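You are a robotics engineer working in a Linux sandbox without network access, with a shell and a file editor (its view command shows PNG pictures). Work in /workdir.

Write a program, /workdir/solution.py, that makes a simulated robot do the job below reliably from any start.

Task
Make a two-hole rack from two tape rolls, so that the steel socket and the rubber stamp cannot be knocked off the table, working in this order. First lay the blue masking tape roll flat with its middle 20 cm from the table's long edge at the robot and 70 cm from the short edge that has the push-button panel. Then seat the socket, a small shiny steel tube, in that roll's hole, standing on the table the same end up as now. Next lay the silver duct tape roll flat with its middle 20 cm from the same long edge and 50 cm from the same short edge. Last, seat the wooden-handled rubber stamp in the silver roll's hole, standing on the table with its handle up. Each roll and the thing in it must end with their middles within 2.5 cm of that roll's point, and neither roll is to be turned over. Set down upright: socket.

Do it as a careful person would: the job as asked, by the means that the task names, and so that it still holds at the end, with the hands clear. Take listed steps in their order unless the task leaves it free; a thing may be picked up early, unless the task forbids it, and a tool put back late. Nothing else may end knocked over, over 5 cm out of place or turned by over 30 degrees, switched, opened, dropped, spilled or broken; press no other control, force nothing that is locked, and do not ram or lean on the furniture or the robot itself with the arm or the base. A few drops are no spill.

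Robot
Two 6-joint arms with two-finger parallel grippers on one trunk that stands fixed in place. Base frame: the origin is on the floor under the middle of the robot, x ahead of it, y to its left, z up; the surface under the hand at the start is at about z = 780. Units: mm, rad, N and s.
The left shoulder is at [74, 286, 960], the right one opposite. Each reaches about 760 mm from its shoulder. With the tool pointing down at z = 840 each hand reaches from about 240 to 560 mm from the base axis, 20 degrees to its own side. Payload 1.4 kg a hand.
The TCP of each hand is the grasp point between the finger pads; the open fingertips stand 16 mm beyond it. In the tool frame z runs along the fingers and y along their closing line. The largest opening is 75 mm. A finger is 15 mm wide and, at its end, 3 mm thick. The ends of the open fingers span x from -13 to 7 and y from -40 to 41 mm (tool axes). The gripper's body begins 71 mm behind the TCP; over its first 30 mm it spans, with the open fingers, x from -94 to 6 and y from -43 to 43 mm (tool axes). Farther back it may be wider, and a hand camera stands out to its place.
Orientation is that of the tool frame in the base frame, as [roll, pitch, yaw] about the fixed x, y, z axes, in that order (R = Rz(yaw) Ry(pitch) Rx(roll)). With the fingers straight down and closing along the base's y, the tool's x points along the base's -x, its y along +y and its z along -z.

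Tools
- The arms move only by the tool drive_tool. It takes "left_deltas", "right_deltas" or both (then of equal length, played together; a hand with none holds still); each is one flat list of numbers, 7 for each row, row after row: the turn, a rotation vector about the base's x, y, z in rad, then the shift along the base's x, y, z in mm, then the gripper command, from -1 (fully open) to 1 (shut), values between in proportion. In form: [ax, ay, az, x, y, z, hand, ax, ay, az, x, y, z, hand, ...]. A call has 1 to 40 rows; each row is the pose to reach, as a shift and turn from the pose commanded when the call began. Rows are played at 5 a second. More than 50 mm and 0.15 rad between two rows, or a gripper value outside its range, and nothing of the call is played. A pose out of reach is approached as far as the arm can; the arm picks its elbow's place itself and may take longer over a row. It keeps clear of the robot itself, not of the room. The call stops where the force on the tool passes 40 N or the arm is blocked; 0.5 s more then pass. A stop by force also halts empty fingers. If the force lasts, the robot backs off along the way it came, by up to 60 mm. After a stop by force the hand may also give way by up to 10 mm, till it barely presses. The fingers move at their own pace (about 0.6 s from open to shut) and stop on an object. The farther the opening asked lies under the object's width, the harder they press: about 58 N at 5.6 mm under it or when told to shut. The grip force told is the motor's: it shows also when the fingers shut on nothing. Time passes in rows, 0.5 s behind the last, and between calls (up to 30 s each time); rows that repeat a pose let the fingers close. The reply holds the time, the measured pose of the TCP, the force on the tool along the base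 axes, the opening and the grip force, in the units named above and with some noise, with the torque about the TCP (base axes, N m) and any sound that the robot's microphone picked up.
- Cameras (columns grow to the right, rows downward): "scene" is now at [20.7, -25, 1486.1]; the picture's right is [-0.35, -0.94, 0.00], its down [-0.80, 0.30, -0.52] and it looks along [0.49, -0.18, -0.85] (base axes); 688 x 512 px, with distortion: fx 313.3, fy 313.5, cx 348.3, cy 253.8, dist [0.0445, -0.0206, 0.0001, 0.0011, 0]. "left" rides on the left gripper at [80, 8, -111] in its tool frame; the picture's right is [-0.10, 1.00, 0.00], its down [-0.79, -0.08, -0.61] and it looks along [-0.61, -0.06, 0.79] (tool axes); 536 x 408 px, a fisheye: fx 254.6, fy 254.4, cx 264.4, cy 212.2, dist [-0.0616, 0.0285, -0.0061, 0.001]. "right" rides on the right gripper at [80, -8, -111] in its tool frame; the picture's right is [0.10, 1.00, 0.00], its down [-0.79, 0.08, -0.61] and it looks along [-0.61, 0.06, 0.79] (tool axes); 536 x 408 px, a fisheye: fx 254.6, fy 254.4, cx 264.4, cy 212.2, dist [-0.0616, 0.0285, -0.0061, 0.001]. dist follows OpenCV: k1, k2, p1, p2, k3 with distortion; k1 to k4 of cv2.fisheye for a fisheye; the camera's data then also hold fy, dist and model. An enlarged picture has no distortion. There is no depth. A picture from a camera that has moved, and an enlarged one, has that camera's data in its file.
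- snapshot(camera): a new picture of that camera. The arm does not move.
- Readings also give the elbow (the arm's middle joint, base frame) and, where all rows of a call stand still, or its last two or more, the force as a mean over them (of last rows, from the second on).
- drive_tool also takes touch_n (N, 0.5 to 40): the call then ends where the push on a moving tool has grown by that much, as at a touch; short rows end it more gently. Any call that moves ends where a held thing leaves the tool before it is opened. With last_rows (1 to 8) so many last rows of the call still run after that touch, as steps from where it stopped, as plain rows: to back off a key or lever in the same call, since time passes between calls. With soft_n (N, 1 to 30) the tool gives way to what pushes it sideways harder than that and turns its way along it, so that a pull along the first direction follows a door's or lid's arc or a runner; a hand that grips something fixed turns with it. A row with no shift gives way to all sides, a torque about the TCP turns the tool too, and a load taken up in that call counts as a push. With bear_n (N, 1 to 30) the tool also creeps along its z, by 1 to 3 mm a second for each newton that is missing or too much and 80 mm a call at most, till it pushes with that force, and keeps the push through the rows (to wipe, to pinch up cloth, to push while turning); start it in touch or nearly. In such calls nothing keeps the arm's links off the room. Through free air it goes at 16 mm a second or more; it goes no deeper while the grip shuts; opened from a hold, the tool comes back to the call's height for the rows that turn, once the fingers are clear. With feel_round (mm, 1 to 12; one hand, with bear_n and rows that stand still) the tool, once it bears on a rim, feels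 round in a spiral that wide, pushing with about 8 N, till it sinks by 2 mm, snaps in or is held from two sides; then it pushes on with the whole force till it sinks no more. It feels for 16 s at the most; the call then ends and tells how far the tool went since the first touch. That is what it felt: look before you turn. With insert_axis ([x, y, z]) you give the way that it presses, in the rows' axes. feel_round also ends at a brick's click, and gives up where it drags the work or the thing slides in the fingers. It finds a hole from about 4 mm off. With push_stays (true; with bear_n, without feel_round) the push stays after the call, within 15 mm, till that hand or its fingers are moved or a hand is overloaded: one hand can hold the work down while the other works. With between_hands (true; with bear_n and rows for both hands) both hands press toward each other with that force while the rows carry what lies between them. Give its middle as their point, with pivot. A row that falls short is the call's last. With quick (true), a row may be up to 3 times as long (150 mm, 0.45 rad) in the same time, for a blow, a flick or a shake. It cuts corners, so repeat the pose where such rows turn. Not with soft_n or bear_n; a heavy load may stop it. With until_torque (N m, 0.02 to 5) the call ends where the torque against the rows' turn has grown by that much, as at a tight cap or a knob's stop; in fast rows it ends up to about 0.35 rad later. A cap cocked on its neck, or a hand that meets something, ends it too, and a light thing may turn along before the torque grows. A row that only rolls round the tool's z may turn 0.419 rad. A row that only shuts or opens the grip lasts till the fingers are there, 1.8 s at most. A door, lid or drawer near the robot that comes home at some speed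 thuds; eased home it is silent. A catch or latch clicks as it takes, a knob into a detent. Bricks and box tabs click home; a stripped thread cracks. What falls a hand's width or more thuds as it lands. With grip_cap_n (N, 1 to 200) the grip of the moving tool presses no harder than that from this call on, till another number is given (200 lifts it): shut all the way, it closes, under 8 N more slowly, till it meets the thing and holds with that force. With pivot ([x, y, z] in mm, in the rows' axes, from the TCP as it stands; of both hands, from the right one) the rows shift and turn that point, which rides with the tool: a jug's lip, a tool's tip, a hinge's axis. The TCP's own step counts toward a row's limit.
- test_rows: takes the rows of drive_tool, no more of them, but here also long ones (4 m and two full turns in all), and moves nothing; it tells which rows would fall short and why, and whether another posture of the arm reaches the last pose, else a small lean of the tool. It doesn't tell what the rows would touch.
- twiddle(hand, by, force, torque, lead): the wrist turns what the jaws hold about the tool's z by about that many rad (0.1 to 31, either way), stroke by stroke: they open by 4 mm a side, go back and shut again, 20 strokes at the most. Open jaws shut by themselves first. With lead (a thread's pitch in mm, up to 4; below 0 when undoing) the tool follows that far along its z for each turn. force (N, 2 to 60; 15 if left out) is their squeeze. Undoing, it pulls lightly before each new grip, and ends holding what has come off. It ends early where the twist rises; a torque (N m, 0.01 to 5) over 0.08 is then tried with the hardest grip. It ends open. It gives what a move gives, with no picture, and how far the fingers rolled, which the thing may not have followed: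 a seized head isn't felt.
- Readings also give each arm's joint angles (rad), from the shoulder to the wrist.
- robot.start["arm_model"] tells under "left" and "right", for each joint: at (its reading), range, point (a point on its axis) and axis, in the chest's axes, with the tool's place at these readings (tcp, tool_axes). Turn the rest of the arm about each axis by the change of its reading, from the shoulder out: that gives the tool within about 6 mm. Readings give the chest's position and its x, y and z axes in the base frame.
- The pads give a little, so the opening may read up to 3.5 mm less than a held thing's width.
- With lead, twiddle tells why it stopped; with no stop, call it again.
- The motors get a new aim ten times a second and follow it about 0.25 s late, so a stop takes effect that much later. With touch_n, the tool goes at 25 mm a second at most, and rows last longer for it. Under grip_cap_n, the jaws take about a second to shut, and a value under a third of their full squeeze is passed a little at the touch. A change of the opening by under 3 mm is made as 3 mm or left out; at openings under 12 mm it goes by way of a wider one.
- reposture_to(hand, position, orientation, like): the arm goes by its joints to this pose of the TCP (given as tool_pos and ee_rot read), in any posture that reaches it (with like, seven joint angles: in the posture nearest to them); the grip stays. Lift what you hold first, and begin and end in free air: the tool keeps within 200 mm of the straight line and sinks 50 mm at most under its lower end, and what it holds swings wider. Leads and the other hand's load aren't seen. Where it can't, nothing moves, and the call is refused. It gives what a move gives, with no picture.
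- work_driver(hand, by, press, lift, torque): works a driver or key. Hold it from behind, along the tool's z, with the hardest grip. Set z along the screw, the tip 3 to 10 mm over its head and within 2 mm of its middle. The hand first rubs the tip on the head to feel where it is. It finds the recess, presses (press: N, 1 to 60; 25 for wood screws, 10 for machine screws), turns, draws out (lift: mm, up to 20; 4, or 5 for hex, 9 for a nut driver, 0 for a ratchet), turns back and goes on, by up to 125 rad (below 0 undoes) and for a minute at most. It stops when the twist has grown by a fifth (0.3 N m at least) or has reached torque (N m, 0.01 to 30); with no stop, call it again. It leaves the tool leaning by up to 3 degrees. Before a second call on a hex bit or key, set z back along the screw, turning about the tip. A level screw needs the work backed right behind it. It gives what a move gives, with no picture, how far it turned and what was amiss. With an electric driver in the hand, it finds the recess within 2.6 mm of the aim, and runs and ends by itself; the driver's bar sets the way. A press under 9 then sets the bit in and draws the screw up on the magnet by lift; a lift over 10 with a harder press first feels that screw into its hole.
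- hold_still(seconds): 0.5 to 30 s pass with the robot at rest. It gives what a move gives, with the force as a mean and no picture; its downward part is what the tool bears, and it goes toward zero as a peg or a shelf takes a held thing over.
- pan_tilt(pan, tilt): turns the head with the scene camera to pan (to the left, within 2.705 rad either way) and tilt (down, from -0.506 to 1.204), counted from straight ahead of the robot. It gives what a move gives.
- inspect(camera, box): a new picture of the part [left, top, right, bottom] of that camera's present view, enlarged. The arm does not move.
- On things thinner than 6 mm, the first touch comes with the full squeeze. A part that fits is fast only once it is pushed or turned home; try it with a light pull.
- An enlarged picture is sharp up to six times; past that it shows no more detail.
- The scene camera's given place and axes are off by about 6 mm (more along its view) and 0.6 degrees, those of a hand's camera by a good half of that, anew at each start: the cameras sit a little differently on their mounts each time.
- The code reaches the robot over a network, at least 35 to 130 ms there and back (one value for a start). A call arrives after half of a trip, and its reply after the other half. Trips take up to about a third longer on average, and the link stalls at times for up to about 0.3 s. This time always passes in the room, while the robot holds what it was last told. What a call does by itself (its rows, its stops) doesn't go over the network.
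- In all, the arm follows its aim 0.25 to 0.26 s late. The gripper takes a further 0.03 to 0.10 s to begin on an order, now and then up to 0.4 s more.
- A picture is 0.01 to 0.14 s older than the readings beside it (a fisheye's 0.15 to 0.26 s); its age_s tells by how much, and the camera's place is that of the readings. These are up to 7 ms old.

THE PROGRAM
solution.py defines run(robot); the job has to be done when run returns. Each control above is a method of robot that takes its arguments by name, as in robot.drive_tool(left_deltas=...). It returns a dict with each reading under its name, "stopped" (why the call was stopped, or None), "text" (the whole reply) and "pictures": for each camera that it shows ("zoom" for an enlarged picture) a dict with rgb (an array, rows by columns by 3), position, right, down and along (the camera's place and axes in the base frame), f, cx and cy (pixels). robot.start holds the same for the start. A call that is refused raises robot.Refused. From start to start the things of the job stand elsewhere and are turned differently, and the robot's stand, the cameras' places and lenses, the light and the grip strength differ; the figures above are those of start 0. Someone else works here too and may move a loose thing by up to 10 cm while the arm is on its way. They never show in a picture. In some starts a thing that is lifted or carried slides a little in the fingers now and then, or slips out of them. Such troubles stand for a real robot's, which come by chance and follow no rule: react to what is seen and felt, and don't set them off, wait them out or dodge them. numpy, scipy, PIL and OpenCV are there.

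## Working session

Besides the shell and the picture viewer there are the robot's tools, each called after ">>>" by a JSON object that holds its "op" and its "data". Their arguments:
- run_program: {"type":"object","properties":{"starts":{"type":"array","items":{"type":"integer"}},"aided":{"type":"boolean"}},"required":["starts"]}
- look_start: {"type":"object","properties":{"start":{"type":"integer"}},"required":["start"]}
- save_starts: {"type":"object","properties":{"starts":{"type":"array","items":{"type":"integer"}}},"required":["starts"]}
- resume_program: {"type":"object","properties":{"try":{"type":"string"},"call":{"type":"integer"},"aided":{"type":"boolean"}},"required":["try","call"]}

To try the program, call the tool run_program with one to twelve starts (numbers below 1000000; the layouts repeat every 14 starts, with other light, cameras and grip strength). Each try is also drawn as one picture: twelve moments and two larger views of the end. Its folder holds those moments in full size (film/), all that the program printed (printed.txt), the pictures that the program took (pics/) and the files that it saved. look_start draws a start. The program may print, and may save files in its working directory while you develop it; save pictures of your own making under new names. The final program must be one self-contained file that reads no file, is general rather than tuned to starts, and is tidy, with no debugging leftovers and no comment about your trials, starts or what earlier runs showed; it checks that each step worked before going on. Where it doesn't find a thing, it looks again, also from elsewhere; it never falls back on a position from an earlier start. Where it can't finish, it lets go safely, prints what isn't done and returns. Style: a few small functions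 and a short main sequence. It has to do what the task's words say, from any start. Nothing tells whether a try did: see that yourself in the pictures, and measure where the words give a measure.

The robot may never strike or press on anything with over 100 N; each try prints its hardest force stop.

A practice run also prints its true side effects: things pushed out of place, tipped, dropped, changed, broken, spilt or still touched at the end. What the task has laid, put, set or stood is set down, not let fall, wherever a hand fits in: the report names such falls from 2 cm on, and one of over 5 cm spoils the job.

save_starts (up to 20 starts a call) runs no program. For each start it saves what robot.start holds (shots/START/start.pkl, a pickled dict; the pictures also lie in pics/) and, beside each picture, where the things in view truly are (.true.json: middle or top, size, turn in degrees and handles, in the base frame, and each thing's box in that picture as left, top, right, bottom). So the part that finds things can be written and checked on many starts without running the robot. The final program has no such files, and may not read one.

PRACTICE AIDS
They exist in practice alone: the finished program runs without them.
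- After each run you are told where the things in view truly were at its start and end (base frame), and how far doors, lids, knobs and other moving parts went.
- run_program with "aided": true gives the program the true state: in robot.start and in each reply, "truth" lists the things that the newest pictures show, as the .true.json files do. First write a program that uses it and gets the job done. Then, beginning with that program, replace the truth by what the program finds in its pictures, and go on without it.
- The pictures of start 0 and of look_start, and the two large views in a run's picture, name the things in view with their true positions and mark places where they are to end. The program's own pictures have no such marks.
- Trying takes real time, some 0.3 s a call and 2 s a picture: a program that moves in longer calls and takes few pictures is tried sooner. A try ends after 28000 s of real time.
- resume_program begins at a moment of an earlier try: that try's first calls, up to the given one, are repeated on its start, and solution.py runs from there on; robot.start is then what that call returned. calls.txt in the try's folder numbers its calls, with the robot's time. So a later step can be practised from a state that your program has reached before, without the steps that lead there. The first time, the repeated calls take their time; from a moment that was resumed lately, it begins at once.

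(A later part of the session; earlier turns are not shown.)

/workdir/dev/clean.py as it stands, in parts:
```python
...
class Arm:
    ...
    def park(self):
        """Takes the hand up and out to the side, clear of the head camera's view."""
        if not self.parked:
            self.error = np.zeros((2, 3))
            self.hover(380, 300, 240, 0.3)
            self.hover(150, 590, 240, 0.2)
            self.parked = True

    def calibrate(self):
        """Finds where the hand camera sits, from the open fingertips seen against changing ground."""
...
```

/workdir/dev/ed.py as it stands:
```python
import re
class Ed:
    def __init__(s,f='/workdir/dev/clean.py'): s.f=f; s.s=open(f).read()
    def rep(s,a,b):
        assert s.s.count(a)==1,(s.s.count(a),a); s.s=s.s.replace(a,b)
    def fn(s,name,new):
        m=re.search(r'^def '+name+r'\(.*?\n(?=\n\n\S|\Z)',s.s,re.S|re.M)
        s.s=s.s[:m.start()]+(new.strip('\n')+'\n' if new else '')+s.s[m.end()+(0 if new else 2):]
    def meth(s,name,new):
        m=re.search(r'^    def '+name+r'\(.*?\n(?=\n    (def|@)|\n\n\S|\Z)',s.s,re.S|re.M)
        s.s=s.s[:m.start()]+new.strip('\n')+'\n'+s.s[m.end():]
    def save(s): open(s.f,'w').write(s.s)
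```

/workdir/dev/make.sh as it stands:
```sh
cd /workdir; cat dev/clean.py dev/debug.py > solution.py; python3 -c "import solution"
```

View /workdir/runs/011_start17/film.png

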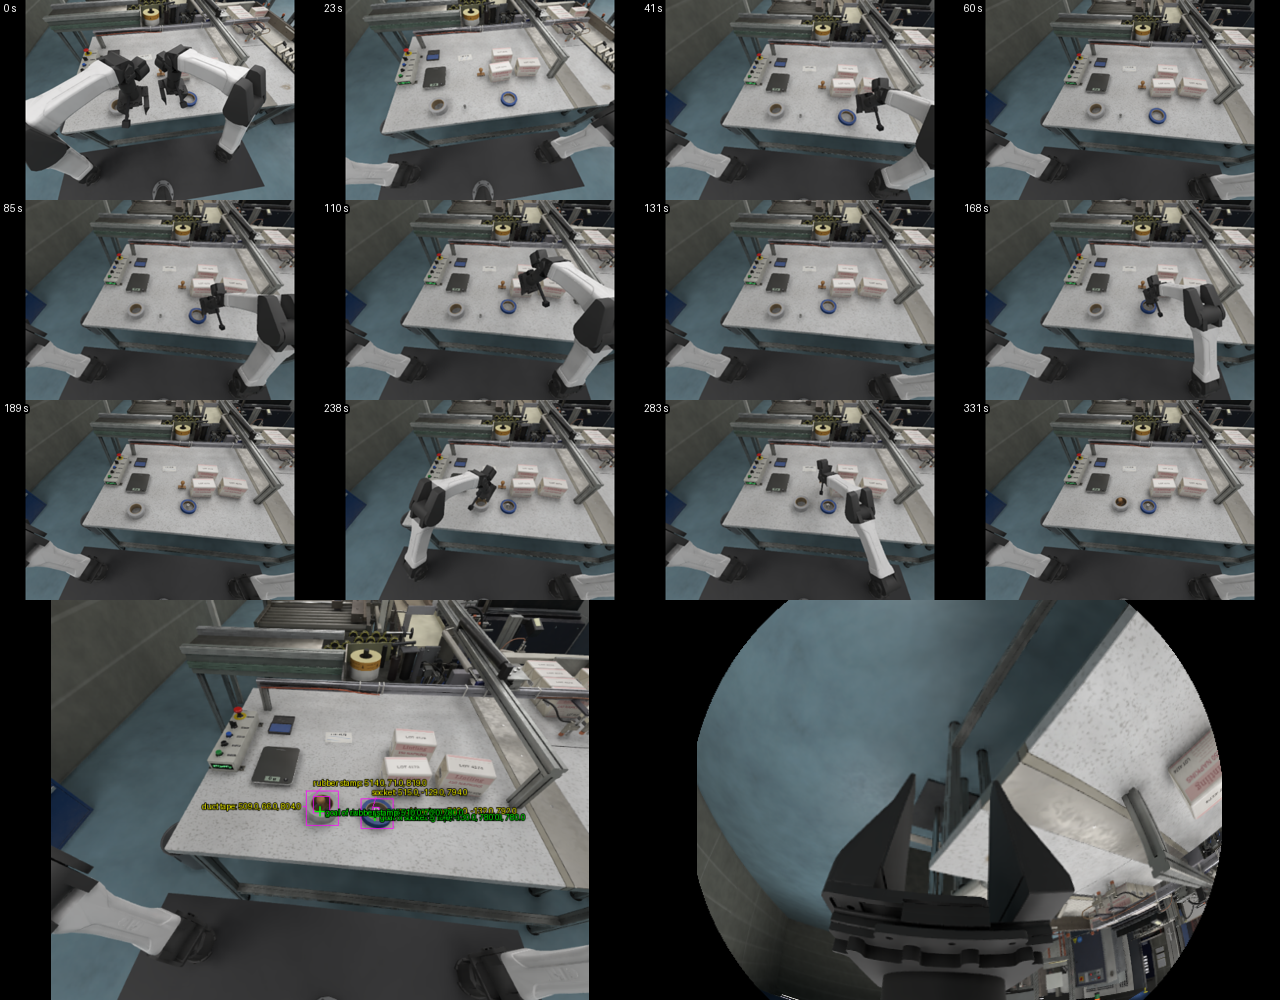

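```bash
cd /workdir/dev && cp clean.py clean_v3.py && python3 - <<'E'
from ed import Ed
e=Ed()
e.rep("        if height < 17:\n            return\n","        if height < (17 if roll else 23):  # a thing that has slid down in the fingers lands early\n            return\n")
e.rep("""    for arm in arms:
        arm.calibrate()
        arm.park()
    for rounds_left""","""    for arm in arms:
        with suppress(Trouble, robot.Refused):
            arm.calibrate()
            arm.park()
    for rounds_left""")
e.save()
E
sh make.sh; cat slides.py
```

```text
import re,sys,glob,numpy as np
np.set_printoptions(precision=0,suppress=True,linewidth=200)
num=lambda s:np.array([float(x) for x in re.findall(r'-?\d+\.?\d*',s)])
for f in sorted(glob.glob(f'runs/{sys.argv[1]}*/notes.txt'),key=lambda f:int(re.search(r'start(\d+)',f)[1])):
    print('==',f[5:-10]); cur=None
    def flush():
        if cur and cur['d']:
            d=np.array(cur['d']); print('  ',cur['name'][:8].ljust(8),cur['plan'],'lift %3.0f'%(max(cur['z'])-780),'dz',d[0,2].round(),d[1:,2].min().round() if len(d)>1 else '',d[-1,2].round(),'tilt',max(cur['t']),'w',cur['w'][0],cur['w'][-1],'low',cur['low'],*cur['x'])
    for l in open(f):
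        if ' PLAN ' in l:
            flush(); m=re.search(r'PLAN (.*) (left|right) .*?tilt (\S+)',l); cur=dict(name=m[1],plan=m[2][0]+m[3][:2],d=[],z=[],t=[],w=[],low=[],x=[])
        m=re.search(r'follow \w+ \d+ (\[.*?\]).* w (\S+) true (\[.*?\]) tilt (\d+).* z (\[.*?\])',l)
        if m and cur: cur['d'].append(num(m[3])-num(m[1])); cur['z'].append(num(m[5])[0]); cur['t'].append(int(m[4])); cur['w'].append(m[2])
        if 'LOWERED' in l: cur['low'].append(round(float(l.split()[-1])))
        if 'PRINT' in l and cur: cur['x'].append('| '+l.split('PRINT')[1].strip()[:90])
    flush()
```

>>> {"op": "run_program", "data": {"starts": [26,27,28,29,30,31,32,33,34,35,36,37], "aided": true}}

```text
start 26: the program ran to its end; ended at 368 s after 224 calls; force stops 0; side effects: none; picture: runs/012_start26/film.png
truly, at the start (base frame, mm): masking tape middle [417.0, -316.0, 792.0], turned 18.0 degrees; white table front strip top [435.0, -300.0, 780.0], turned -90.0 degrees; socket middle [467.0, 6.0, 794.0], turned 120.0 degrees; duct tape middle [383.0, 237.0, 804.0], turned -111.0 degrees; rubber stamp middle [649.0, 131.0, 819.0], turned -90.0 degrees; white box middle [660.0, -188.0, 837.0], turned -86.0 degrees
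truly, at the end (base frame, mm): masking tape middle [511.0, -131.0, 792.0], turned 42.0 degrees; white table front strip top [435.0, -300.0, 780.0], turned -90.0 degrees; socket middle [513.0, -129.0, 794.0], turned 103.0 degrees; duct tape middle [508.0, 63.0, 804.0], turned -125.0 degrees; rubber stamp middle [512.0, 61.0, 819.0], turned -102.0 degrees
truly, parts that move: kitchen scale tare button slides from 0 (shut) to 2 (open) mm: -0 at the start, -0 to -0 on the way, -0 at the end; belt start button slides from 0 (shut) to 4 (open) mm: -0 at the start, -0 to -0 on the way, -0 at the end; belt stop button slides from 0 (shut) to 4 (open) mm: -0 at the start, -0 to -0 on the way, -0 at the end; belt reset button slides from 0 (shut) to 4 (open) mm: -0 at the start, -0 to -0 on the way, -0 at the end
the blue masking tape roll is no longer where it was
the fingers do not hold the blue masking tape roll
The rack is complete.

start 27: the program ran to its end; ended at 387 s after 221 calls; force stops 0; side effects: none; picture: runs/012_start27/film.png
truly, at the start (base frame, mm): masking tape middle [439.0, -138.0, 792.0], turned -160.0 degrees; white table front strip top [435.0, -350.0, 780.0], turned -90.0 degrees; socket middle [413.0, 63.0, 794.0], turned -43.0 degrees; duct tape middle [531.0, 236.0, 804.0], turned 6.0 degrees; rubber stamp middle [660.0, 8.0, 819.0], turned -90.0 degrees; white box middle [680.0, -436.0, 837.0], turned -97.0 degrees
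truly, at the end (base frame, mm): masking tape middle [511.0, -182.0, 792.0], turned -166.0 degrees; white table front strip top [435.0, -350.0, 780.0], turned -90.0 degrees; socket middle [514.0, -183.0, 794.0], turned -72.0 degrees; duct tape middle [513.0, 18.0, 804.0], turned -16.0 degrees; rubber stamp middle [514.0, 21.0, 819.0], turned -98.0 degrees
truly, parts that move: belt start button slides from 0 (shut) to 4 (open) mm: -0 at the start, -0 to -0 on the way, -0 at the end; kitchen scale tare button slides from 0 (shut) to 2 (open) mm: -0 at the start, -0 to -0 on the way, -0 at the end; belt stop button slides from 0 (shut) to 4 (open) mm: -0 at the start, -0 to -0 on the way, -0 at the end; belt reset button slides from 0 (shut) to 4 (open) mm: -0 at the start, -0 to -0 on the way, -0 at the end
the left arm was stopped: stopped in row 3 (left hand): the arm was blocked; the commanded pose is now the measured one
The rack is complete.

start 28: the program ran to its end; ended at 340 s after 198 calls; force stops 0; side effects: none; picture: runs/012_start28/film.png
truly, at the start (base frame, mm): masking tape middle [338.0, -340.0, 792.0], turned -30.0 degrees; white table front strip top [385.0, -350.0, 780.0], turned -90.0 degrees; socket middle [293.0, -210.0, 794.0], turned -99.0 degrees; duct tape middle [346.0, 151.0, 804.0], turned 148.0 degrees; rubber stamp middle [681.0, -128.0, 819.0], turned -90.0 degrees; white box middle [610.0, -369.0, 837.0], turned -86.0 degrees; kitchen scale tare button middle [584.0, 175.0, 799.0], slid to -0.0 (shut 0.0, open 2.0)
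truly, at the end (base frame, mm): masking tape middle [460.0, -181.0, 792.0], turned 0.0 degrees; white table front strip top [385.0, -350.0, 780.0], turned -90.0 degrees; socket middle [463.0, -181.0, 794.0], turned -105.0 degrees; duct tape middle [460.0, 16.0, 804.0], turned 141.0 degrees; rubber stamp middle [464.0, 19.0, 819.0], turned -79.0 degrees
truly, parts that move: kitchen scale tare button slides from 0 (shut) to 2 (open) mm: -0 at the start, -0 to -0 on the way, -0 at the end; belt start button slides from 0 (shut) to 4 (open) mm: -0 at the start, -0 to -0 on the way, -0 at the end; belt stop button slides from 0 (shut) to 4 (open) mm: -0 at the start, -0 to -0 on the way, -0 at the end
the fingers do not hold the blue masking tape roll
The rack is complete.

start 29: the program ran to its end; ended at 298 s after 178 calls; force stops 0; side effects: none; picture: runs/012_start29/film.png
truly, at the start (base frame, mm): masking tape middle [459.0, -308.0, 792.0], turned 114.0 degrees; white table front strip top [435.0, -300.0, 780.0], turned -90.0 degrees; socket middle [365.0, -52.0, 794.0], turned 9.0 degrees; duct tape middle [535.0, 117.0, 804.0], turned -92.0 degrees; rubber stamp middle [679.0, -192.0, 819.0], turned -90.0 degrees
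truly, at the end (base frame, mm): masking tape middle [509.0, -133.0, 792.0], turned 137.0 degrees; white table front strip top [435.0, -300.0, 780.0], turned -90.0 degrees; socket middle [511.0, -134.0, 794.0], turned -10.0 degrees; duct tape middle [506.0, 63.0, 804.0], turned -96.0 degrees; rubber stamp middle [510.0, 67.0, 819.0], turned -61.0 degrees
truly, parts that move: kitchen scale tare button slides from 0 (shut) to 2 (open) mm: -0 at the start, -0 to -0 on the way, -0 at the end; belt start button slides from 0 (shut) to 4 (open) mm: -0 at the start, -0 to -0 on the way, -0 at the end
The rack is complete.

start 30: the program ran to its end; ended at 287 s after 173 calls; force stops 0; side effects: none; picture: runs/012_start30/film.png
truly, at the start (base frame, mm): masking tape middle [361.0, -100.0, 792.0], turned 110.0 degrees; white table front strip top [385.0, -300.0, 780.0], turned -90.0 degrees; socket middle [326.0, 15.0, 794.0], turned -157.0 degrees; duct tape middle [353.0, 147.0, 804.0], turned 64.0 degrees; rubber stamp middle [612.0, -8.0, 819.0], turned -90.0 degrees; white box middle [610.0, -204.0, 837.0], turned -86.0 degrees; kitchen scale tare button middle [584.0, 225.0, 799.0], slid to -0.0 (shut 0.0, open 2.0); kitchen scale middle [670.0, 280.0, 789.0], turned -90.0 degrees
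truly, at the end (base frame, mm): masking tape middle [459.0, -134.0, 792.0], turned 100.0 degrees; white table front strip top [385.0, -300.0, 780.0], turned -90.0 degrees; socket middle [461.0, -131.0, 794.0], turned 176.0 degrees; duct tape middle [455.0, 69.0, 804.0], turned 73.0 degrees; rubber stamp middle [458.0, 73.0, 819.0], turned -75.0 degrees
truly, parts that move: kitchen scale tare button slides from 0 (shut) to 2 (open) mm: -0 at the start, -0 to -0 on the way, -0 at the end; belt start button slides from 0 (shut) to 4 (open) mm: -0 at the start, -0 to -0 on the way, -0 at the end; belt stop button slides from 0 (shut) to 4 (open) mm: -0 at the start, -0 to -0 on the way, -0 at the end
The rack is complete.

start 31: the program ran to its end; ended at 447 s after 261 calls; force stops 0; side effects: none; picture: runs/012_start31/film.png
truly, at the start (base frame, mm): masking tape middle [435.0, -252.0, 792.0], turned 76.0 degrees; white table front strip top [435.0, -300.0, 780.0], turned -90.0 degrees; socket middle [415.0, 59.0, 794.0], turned 28.0 degrees; duct tape middle [435.0, 231.0, 804.0], turned -73.0 degrees; rubber stamp middle [701.0, -88.0, 819.0], turned -90.0 degrees; white box middle [680.0, -450.0, 837.0], turned -97.0 degrees
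truly, at the end (base frame, mm): masking tape middle [509.0, -128.0, 792.0], turned 101.0 degrees; white table front strip top [435.0, -300.0, 780.0], turned -90.0 degrees; socket middle [512.0, -127.0, 794.0], turned 15.0 degrees; duct tape middle [510.0, 64.0, 804.0], turned -89.0 degrees; rubber stamp middle [515.0, 69.0, 819.0], turned -40.0 degrees
truly, parts that move: kitchen scale tare button slides from 0 (shut) to 2 (open) mm: -0 at the start, -0 to -0 on the way, -0 at the end; belt start button slides from 0 (shut) to 4 (open) mm: -0 at the start, -0 to -0 on the way, -0 at the end
the blue masking tape roll is no longer where it was
The rack is complete.

start 32: the program ran to its end; ended at 330 s after 193 calls; force stops 0; side effects: none; picture: runs/012_start32/film.png
truly, at the start (base frame, mm): masking tape middle [458.0, -267.0, 792.0], turned 115.0 degrees; white table front strip top [485.0, -300.0, 780.0], turned -90.0 degrees; socket middle [515.0, 144.0, 794.0], turned -14.0 degrees; duct tape middle [482.0, 289.0, 804.0], turned 112.0 degrees; rubber stamp middle [681.0, 82.0, 819.0], turned -90.0 degrees
truly, at the end (base frame, mm): masking tape middle [559.0, -130.0, 792.0], turned 128.0 degrees; white table front strip top [485.0, -300.0, 780.0], turned -90.0 degrees; socket middle [560.0, -131.0, 794.0], turned -60.0 degrees; duct tape middle [559.0, 65.0, 804.0], turned 91.0 degrees; rubber stamp middle [564.0, 64.0, 819.0], turned -81.0 degrees
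truly, parts that move: kitchen scale tare button slides from 0 (shut) to 2 (open) mm: -0 at the start, -0 to -0 on the way, -0 at the end; belt start button slides from 0 (shut) to 4 (open) mm: -0 at the start, -0 to -0 on the way, -0 at the end; belt stop button slides from 0 (shut) to 4 (open) mm: -0 at the start, -0 to -0 on the way, -0 at the end
the socket is no longer where it was
The rack is complete.

start 33: the program ran to its end; ended at 299 s after 182 calls; force stops 0; side effects: none; picture: runs/012_start33/film.png
truly, at the start (base frame, mm): masking tape middle [507.0, -202.0, 792.0], turned 17.0 degrees; white table front strip top [485.0, -350.0, 780.0], turned -90.0 degrees; socket middle [488.0, -62.0, 794.0], turned -61.0 degrees; duct tape middle [461.0, 192.0, 804.0], turned 130.0 degrees; rubber stamp middle [697.0, -33.0, 819.0], turned -90.0 degrees
truly, at the end (base frame, mm): masking tape middle [558.0, -181.0, 792.0], turned 17.0 degrees; white table front strip top [485.0, -350.0, 780.0], turned -90.0 degrees; socket middle [562.0, -180.0, 794.0], turned -76.0 degrees; duct tape middle [558.0, 17.0, 804.0], turned 121.0 degrees; rubber stamp middle [559.0, 20.0, 819.0], turned -80.0 degrees
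truly, parts that move: kitchen scale tare button slides from 0 (shut) to 2 (open) mm: -0 at the start, -0 to -0 on the way, -0 at the end; belt start button slides from 0 (shut) to 4 (open) mm: -0 at the start, -0 to -0 on the way, -0 at the end
The rack is complete.

start 34: the program ran to its end; ended at 308 s after 186 calls; force stops 0; side effects: none; picture: runs/012_start34/film.png
truly, at the start (base frame, mm): masking tape middle [417.0, 0.0, 792.0], turned -79.0 degrees; white table front strip top [485.0, -250.0, 780.0], turned -90.0 degrees; socket middle [560.0, 140.0, 794.0], turned -127.0 degrees; duct tape middle [469.0, 311.0, 804.0], turned 65.0 degrees; rubber stamp middle [628.0, 243.0, 819.0], turned -90.0 degrees
truly, at the end (base frame, mm): masking tape middle [562.0, -84.0, 792.0], turned -93.0 degrees; white table front strip top [485.0, -250.0, 780.0], turned -90.0 degrees; socket middle [563.0, -86.0, 794.0], turned -160.0 degrees; duct tape middle [560.0, 114.0, 804.0], turned 45.0 degrees; rubber stamp middle [566.0, 112.0, 819.0], turned -105.0 degrees
truly, parts that move: kitchen scale tare button slides from 0 (shut) to 2 (open) mm: -0 at the start, -0 to -0 on the way, -0 at the end; belt start button slides from 0 (shut) to 4 (open) mm: -0 at the start, -0 to -0 on the way, -0 at the end; belt stop button slides from 0 (shut) to 4 (open) mm: -0 at the start, -0 to -0 on the way, -0 at the end; belt reset button slides from 0 (shut) to 4 (open) mm: -0 at the start, -0 to -0 on the way, -0 at the end; belt direction switch turns from 0 (shut) to 90 (open) degrees: 0 at the start, 0 to 0 on the way, 0 at the end
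The rack is complete.

start 35: the program ran to its end; ended at 326 s after 198 calls; force stops 0; side effects: none; picture: runs/012_start35/film.png
truly, at the start (base frame, mm): masking tape middle [493.0, -279.0, 792.0], turned 30.0 degrees; white table front strip top [435.0, -300.0, 780.0], turned -90.0 degrees; socket middle [430.0, 163.0, 794.0], turned 116.0 degrees; duct tape middle [491.0, 264.0, 804.0], turned 163.0 degrees; rubber stamp middle [686.0, 69.0, 819.0], turned -90.0 degrees; white box middle [680.0, -380.0, 837.0], turned -97.0 degrees
truly, at the end (base frame, mm): masking tape middle [510.0, -130.0, 792.0], turned 48.0 degrees; white table front strip top [435.0, -300.0, 780.0], turned -90.0 degrees; socket middle [513.0, -129.0, 794.0], turned 77.0 degrees; duct tape middle [510.0, 64.0, 804.0], turned 151.0 degrees; rubber stamp middle [514.0, 61.0, 819.0], turned -84.0 degrees
truly, parts that move: kitchen scale tare button slides from 0 (shut) to 2 (open) mm: -0 at the start, -0 to -0 on the way, -0 at the end; belt start button slides from 0 (shut) to 4 (open) mm: -0 at the start, -0 to -0 on the way, -0 at the end; belt stop button slides from 0 (shut) to 4 (open) mm: -0 at the start, -0 to -0 on the way, -0 at the end
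the silver duct tape roll is no longer where it was
The rack is complete.

start 36: the program ran to its end; ended at 288 s after 176 calls; force stops 0; side effects: none; picture: runs/012_start36/film.png
truly, at the start (base frame, mm): masking tape middle [482.0, -258.0, 792.0], turned 112.0 degrees; white table front strip top [435.0, -350.0, 780.0], turned -90.0 degrees; socket middle [333.0, -87.0, 794.0], turned 131.0 degrees; duct tape middle [419.0, 164.0, 804.0], turned -179.0 degrees; rubber stamp middle [672.0, -120.0, 819.0], turned -90.0 degrees
truly, at the end (base frame, mm): masking tape middle [509.0, -182.0, 792.0], turned 122.0 degrees; white table front strip top [435.0, -350.0, 780.0], turned -90.0 degrees; socket middle [510.0, -183.0, 794.0], turned 108.0 degrees; duct tape middle [509.0, 17.0, 804.0], turned 172.0 degrees; rubber stamp middle [514.0, 21.0, 819.0], turned -57.0 degrees
truly, parts that move: belt start button slides from 0 (shut) to 4 (open) mm: -0 at the start, -0 to -0 on the way, -0 at the end; kitchen scale tare button slides from 0 (shut) to 2 (open) mm: -0 at the start, -0 to -0 on the way, -0 at the end; belt stop button slides from 0 (shut) to 4 (open) mm: -0 at the start, -0 to -0 on the way, -0 at the end
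The rack is complete.

start 37: the program ran to its end; ended at 293 s after 177 calls; force stops 0; side effects: none; picture: runs/012_start37/film.png
truly, at the start (base frame, mm): masking tape middle [350.0, -243.0, 792.0], turned 114.0 degrees; white table front strip top [385.0, -250.0, 780.0], turned -90.0 degrees; socket middle [388.0, 97.0, 794.0], turned 157.0 degrees; duct tape middle [420.0, 294.0, 804.0], turned -144.0 degrees; rubber stamp middle [669.0, 48.0, 819.0], turned -90.0 degrees; white box middle [610.0, -168.0, 837.0], turned -86.0 degrees
truly, at the end (base frame, mm): masking tape middle [461.0, -79.0, 792.0], turned 131.0 degrees; white table front strip top [385.0, -250.0, 780.0], turned -90.0 degrees; socket middle [463.0, -80.0, 794.0], turned 147.0 degrees; duct tape middle [459.0, 113.0, 804.0], turned -164.0 degrees; rubber stamp middle [463.0, 111.0, 819.0], turned -78.0 degrees
truly, parts that move: kitchen scale tare button slides from 0 (shut) to 2 (open) mm: -0 at the start, -0 to -0 on the way, -0 at the end; belt start button slides from 0 (shut) to 4 (open) mm: -0 at the start, -0 to -0 on the way, -0 at the end; belt stop button slides from 0 (shut) to 4 (open) mm: -0 at the start, -0 to -0 on the way, -0 at the end
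The rack is complete.
```

```bash
cd /workdir && python3 dev/slides.py 012; python3 dev/entry.py 012 | tail -30; grep -n -B12 -A8 "STOP/SOUND" runs/012_start27/notes.txt | cut -c1-260 | head -80
```

```text
== 012_start26
   blue mas r25 lift  28 dz -6.0 -6.0 -6.0 tilt 2 w 18.9 18.9 low [] | the fingers do not hold the blue masking tape roll
   blue mas r25 lift  31 dz -10.0 -11.0 -10.0 tilt 1 w 17.0 17.0 low [-1]
   socket   r25 lift  50 dz -9.0 -8.0 -7.0 tilt 1 w 18.1 18.1 low [-1]
   silver d l25 lift  27 dz -6.0 -9.0 -4.0 tilt 4 w 20.4 20.4 low [-3]
   rubber s l45 lift  72 dz -24.0 -24.0 -21.0 tilt 2 w 30.0 30.0 low [-4] | The rack is complete.
== 012_start27
   blue mas r25 lift  31 dz -9.0 -9.0 -7.0 tilt 1 w 18.4 18.4 low [-1]
   socket   r25 lift  47 dz -8.0 -8.0 -6.0 tilt 1 w 18.4 18.4 low [-1]
   silver d l25 lift   1 dz -36.0 -41.0 -32.0 tilt 1 w 16.8 16.8 low [] | the left arm was stopped: stopped in row 3 (left hand): the arm was blocked; the commanded
   silver d l25 lift  32 dz -11.0 -13.0 -9.0 tilt 3 w 19.6 19.2 low [-2]
   rubber s r58 lift  73 dz -22.0 -22.0 -21.0 tilt 8 w 29.6 29.6 low [1] | The rack is complete.
== 012_start28
   blue mas r25 lift  30 dz -8.0 -8.0 -7.0 tilt 2 w 16.4 16.4 low [-1]
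   socket   r25 lift  45 dz -7.0 -8.0 -7.0 tilt 1 w 16.0 16.0 low [0]
   silver d l25 lift  29 dz -8.0 -8.0 -6.0 tilt 2 w 20.8 20.8 low [-1]
   rubber s r52 lift  64 dz -26.0 -27.0 -25.0 tilt 4 w 29.8 29.8 low [-1] | The rack is complete.
== 012_start29
   blue mas r25 lift  30 dz -8.0 -9.0 -6.0 tilt 1 w 18.9 18.9 low [-1]
   socket   r25 lift  47 dz -8.0 -8.0 -7.0 tilt 1 w 18.1 18.1 low [-1]
   silver d l25 lift  28 dz -8.0 -8.0 -6.0 tilt 4 w 20.4 20.0 low [1]
   rubber s r45 lift  73 dz -26.0 -26.0 -24.0 tilt 4 w 29.6 29.6 low [-2] | The rack is complete.
== 012_start30
   blue mas r25 lift  34 dz -9.0 -8.0 -8.0 tilt 1 w 16.8 16.8 low [0]
   socket   r25 lift  49 dz -8.0 -10.0 -8.0 tilt 1 w 18.2 18.2 low [0]
   silver d l25 lift  31 dz -8.0 -9.0 -8.0 tilt 3 w 19.2 19.2 low [0]
   rubber s r45 lift  71 dz -23.0 -24.0 -22.0 tilt 6 w 29.8 29.8 low [-1] | The rack is complete.
== 012_start31
   blue mas r25 lift  29 dz -9.0 -9.0 -6.0 tilt 3 w 17.6 17.3 low [0]
   socket   r25 lift  27 dz -32.0 -33.0 -28.0 tilt 2 w 15.8 15.8 low [20] | the blue masking tape roll is no longer where it was
   blue mas r25 lift   8 dz -31.0 -31.0 -27.0 tilt 1 w 15.1 15.1 low [19]
   socket   r25 lift  49 dz -8.0 -8.0 -7.0 tilt 1 w 17.3 17.3 low [0]
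   silver d l25 lift  28 dz -10.0 -12.0 -9.0 tilt 2 w 20.9 20.9 low [-1]
   rubber s r64 lift  67 dz -23.0 -22.0 -21.0 tilt 6 w 29.5 29.5 low [43, 1] | The rack is complete.
== 012_start32
   blue mas r25 lift  28 dz -10.0 -12.0 -7.0 tilt 1 w 16.8 16.8 low [-2]
   socket   l52 lift  47 dz -7.0 -9.0 -6.0 tilt 2 w 17.8 17.8 low [0]
   silver d l25 lift  30 dz -8.0 -10.0 -7.0 tilt 3 w 20.6 20.6 low [0]
   rubber s l52 lift  71 dz -22.0 -22.0 -20.0 tilt 6 w 29.3 29.3 low [-1] | The rack is complete.
== 012_start33
   blue mas r25 lift  31 dz -9.0 -10.0 -6.0 tilt 1 w 18.4 18.4 low [-2]
   socket   r25 lift  48 dz -9.0 -9.0 -8.0 tilt 1 w 18.4 18.4 low [0]
   silver d l35 lift  27 dz -13.0 -14.0 -11.0 tilt 3 w 21.2 21.2 low [0]
   rubber s r64 lift  73 dz -20.0 -20.0 -17.0 tilt 4 w 29.5 29.5 low [-2] | The rack is complete.
== 012_start34
   blue mas r25 lift  31 dz -6.0 -6.0 -4.0 tilt 2 w 18.7 18.7 low [-1]
   socket   l45 lift  43 dz -10.0 -13.0 -10.0 tilt 2 w 16.0 16.0 low [0]
   silver d l25 lift  29 dz -7.0 -8.0 -6.0 tilt 3 w 21.1 21.1 low [0]
   rubber s l35 lift  70 dz -24.0 -24.0 -22.0 tilt 26 w 29.9 29.9 low [37, 3] | The rack is complete.
== 012_start35
   blue mas r25 lift  30 dz -9.0 -10.0 -6.0 tilt 2 w 18.5 18.5 low [-1]
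   socket   r35 lift  50 dz -12.0 -12.0 -10.0 tilt 2 w 16.0 16.0 low [0]
   silver d l25 lift  30 dz -8.0 -10.0 -6.0 tilt 3 w 21.0 20.7 low [-2]
   rubber s l58 lift  74 dz -25.0 -25.0 -24.0 tilt 6 w 29.7 29.7 low [1] | The rack is complete.
== 012_start36
   blue mas r25 lift  29 dz -9.0 -9.0 -7.0 tilt 3 w 15.9 15.9 low [1]
   socket   r25 lift  45 dz -9.0 -9.0 -7.0 tilt 1 w 18.3 18.3 low [-1]
   silver d l25 lift  28 dz -8.0 -11.0 -7.0 tilt 3 w 20.6 20.6 low [-1]
   rubber s r52 lift  71 dz -23.0 -24.0 -21.0 tilt 4 w 29.9 29.9 low [-1] | The rack is complete.
== 012_start37
   blue mas r25 lift  30 dz -10.0 -10.0 -7.0 tilt 3 w 16.8 16.6 low [-1]
   socket   r25 lift  45 dz -10.0 -10.0 -7.0 tilt 3 w 15.8 15.8 low [-3]
   silver d l25 lift  29 dz -9.0 -8.0 -5.0 tilt 3 w 20.9 20.9 low [-1]
   rubber s l52 lift  71 dz -24.0 -24.0 -23.0 tilt 7 w 30.0 30.0 low [0] | The rack is complete.
012_start26 z836:1,-1(gap 5) z830:0,-2(gap 4) z828:3,-4(gap 1) z823:1,-3(gap 3)
012_start27 z836:2,2(gap 3) z833:0,4(gap 2) z834:0,2(gap 4) z837:3,4(gap 1) z832:2,3(gap 2) z827:1,4(gap 2) z823:1,4(gap 2)
012_start28 z837:3,4(gap 1) z837:-1,3(gap 3) z833:3,4(gap 1) z828:1,3(gap 3) z822:1,3(gap 3)
012_start29 z827:-2,-2(gap 4) z835:-1,0(gap 5) z835:1,2(gap 4) z831:1,2(gap 4) z825:-1,1(gap 4) z819:0,1(gap 5)
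012_start30 z837:-1,0(gap 5) z834:-1,5(gap 1) z830:0,4(gap 2) z826:-1,4(gap 2) z821:-1,4(gap 2)
012_start31 z836:-1,1(gap 4) z835:-1,0(gap 5) z834:2,1(gap 4) z826:2,1(gap 4) z823:4,1(gap 2) z822:4,2(gap 2) z822:4,3(gap 3) z834:1,-1(gap 4) z837:2,2(gap 4)
012_start32 z837:2,-1(gap 4) z836:2,-2(gap 3) z833:2,-1(gap 4) z826:2,-2(gap 3) z822:1,-1(gap 4)
012_start33 z834:-2,0(gap 5) z835:-1,-1(gap 4) z833:-3,2(gap 2) z827:-1,2(gap 3) z823:0,2(gap 4)
012_start34 z834:12,1(gap -3) z828:13,1(gap -4) z823:14,1(gap -5) z821:15,0(gap -5) z821:15,-1(gap -5) z821:15,-1(gap -5) z832:10,2(gap -3) z836:4,0(gap 3) z833:5,1(gap 2)
012_start35 z836:1,-3(gap 3) z832:1,-3(gap 3) z827:1,-4(gap 2) z822:1,-4(gap 2)
012_start36 z834:0,-1(gap 5) z835:3,1(gap 4) z831:4,2(gap 3) z825:3,3(gap 3) z819:4,1(gap 3)
012_start37 z834:4,-4(gap 0) z830:3,-3(gap 2) z824:3,-4(gap 1)
113-[112 t=206]   follow left 1 [491.4 -14.7 840.2] tilt 27.7 head -31 off [ 7.6 -5.5 15.3] [-1.3 -1.9 -0. ] F [-5.4, 5.8, 7.8] w 16.8 true [518.0, 13.0, 804.0] tilt 0 yaw -16.0 z [780.0, 828.0]
114-[113 t=207]   follow left 1 [490.9 -14.4 839.9] tilt 27.6 head -31 off [ 7.1 -5.2 15. ] [-1.2 -1.8 -0. ] F [-1.6, 2.0, 12.3] w 16.8 true [518.0, 13.0, 804.0] tilt 0 yaw -16.0 z [780.0, 828.0]
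115-[114 t=208]   follow left 1 [490.7 -14.4 839.3] tilt 27.5 head -31 off [ 6.9 -5.2 14.4] [-1.1 -1.7 -0.2] F [-2.3, 2.2, 16.3] w 16.8 true [518.0, 13.0, 804.0] tilt 0 yaw -16.0 z [780.0, 828.0]
116-[115 t=210]   follow left 1 [490.9 -14.4 839.9] tilt 27.7 head -31 off [ 0.2  0.  -2.8] [-0.2 -0.2  0.1] F [0.4, 1.9, 11.6] w 16.8 true [518.0, 13.0, 804.0] tilt 0 yaw -16.0 z [780.0, 828.0]
117-[116 t=210]   follow left 1 [490.9 -14.3 840. ] tilt 27.8 head -31 off [ 0.2  0.1 -2.7] [-0.1 -0.3  0.1] F [-0.1, 1.8, 11.4] w 16.8 true [518.0, 13.0, 804.0] tilt 0 yaw -16.0 z [780.0, 828.0]
118-[117 t=212]   follow left 1 [490.9 -14.4 839.6] tilt 27.3 head -31 off [ 0.2  0.  -3.1] [0.2 0.1 0.1] F [-2.5, 2.5, 13.4] w 16.8 true [518.0, 13.0, 804.0] tilt 0 yaw -16.0 z [780.0, 828.0]
119-[118 t=213]   follow left 1 [491.  -14.4 840.4] tilt 27.4 head -31 off [ 0.3  0.  -2.3] [0.  0.  0.1] F [0.6, 0.0, 9.0] w 16.8 true [518.0, 13.0, 804.0] tilt 0 yaw -16.0 z [780.0, 828.0]
120-[119 t=215]   follow left 9 [540.5 185.6 837.6] tilt 29.4 head -9 off [ 16.2 -11.9  -5.3] [-3.8 -3.3 -2. ] F [2.5, -4.3, 7.1] w 16.8 true [552.0, 216.0, 804.0] tilt 0 yaw 6.0 z [780.0, 828.0]
121-[120 t=215] look k13 left [542.2 181.6 841.5] tilt 29.9 head -9 error [3.5 5.3 4.3] [-0.5 -1.5  0.2] w 16.8 2.5s
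122-[121 t=219]   follow left 1 [541.1 183.6 839.6] tilt 29.4 head -8 off [ 16.8 -13.8  14.7] [-3.7 -3.3 -1.1] F [-3.2, -1.9, 16.2] w 16.8 true [552.0, 218.0, 804.0] tilt 0 yaw 7.0 z [780.0, 828.0]
123-[122 t=221]   follow left 1 [539.4 185.3 837.3] tilt 29.3 head -7 off [ 15.1 -12.1  12.4] [-2.8 -3.5 -0.4] F [0.5, -5.2, 18.7] w 16.8 true [552.0, 219.0, 804.0] tilt 0 yaw 8.0 z [780.0, 828.0]
124-[123 t=222]   follow left 1 [538.4 186.2 835.6] tilt 28.9 head -7 off [ 14.1 -11.2  10.7] [-2.2 -3.2 -0. ] F [-3.8, -5.5, 22.6] w 16.8 true [552.0, 219.0, 804.0] tilt 0 yaw 8.0 z [780.0, 828.0]
125:[124 t=224] STOP/SOUND drive_tool stopped in row 3 (left hand): the arm was blocked; the commanded pose is now the measured one ["left joints allow a turn about the tool's z of: [2.269, -1.92]", 'stops so far: 1', 'stopped in row 3 (left hand): the arm was
126-[125 t=225]   grip 36 35.6 0.1 [542.2 182.6 839.2] tilt 30.2 head -7
127-[126 t=226]   follow left 1 [535.1 186.  842.3] tilt 27.9 head -7 off [ -7.1   3.4 -11.9] [1.  2.1 0.3] F [1.3, -0.6, -1.9] w 35.6 
128-[127 t=228]   follow left 1 [521.5 187.8 929.9] tilt 30.7 head -7 off [1.5 1.1 4.8] [-0.2 -0.6 -0.1] F [0.2, 0.1, -2.0] w 35.6 
129-[128 t=229]   follow left 1 [ 485.1  192.5 1020.6] tilt 29.9 head -7 off [ 0.7 -0.7 -3. ] [-0.1  0.2 -0.3] F [-0.4, 0.1, -2.7] w 35.6 
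130-[129 t=232]   follow left 1 [ 381.4  300.9 1022.7] tilt 17.4 head 0 off [1.4 0.9 2.7] [ 0.2 -0.2  0.3] F [0.6, -0.8, -1.8] w 35.6 
131-[130 t=236]   follow left 1 [ 148.8  588.1 1019.6] tilt 11.2 head 73 off [-1.2 -1.9 -0.4] [-0.2  0.3 -0. ] F [-0.7, -3.1, -1.9] w 35.6 
132-[130 t=236] PRINT the left arm was stopped: stopped in row 3 (left hand): the arm was blocked; the commanded pose is now the measured one
133-[138 t=237] SURVEY k14 7.0s points [array([ 513., -171.]), array([513.7,  29. ])] eye [  31.6    7.6 1493.3]
```

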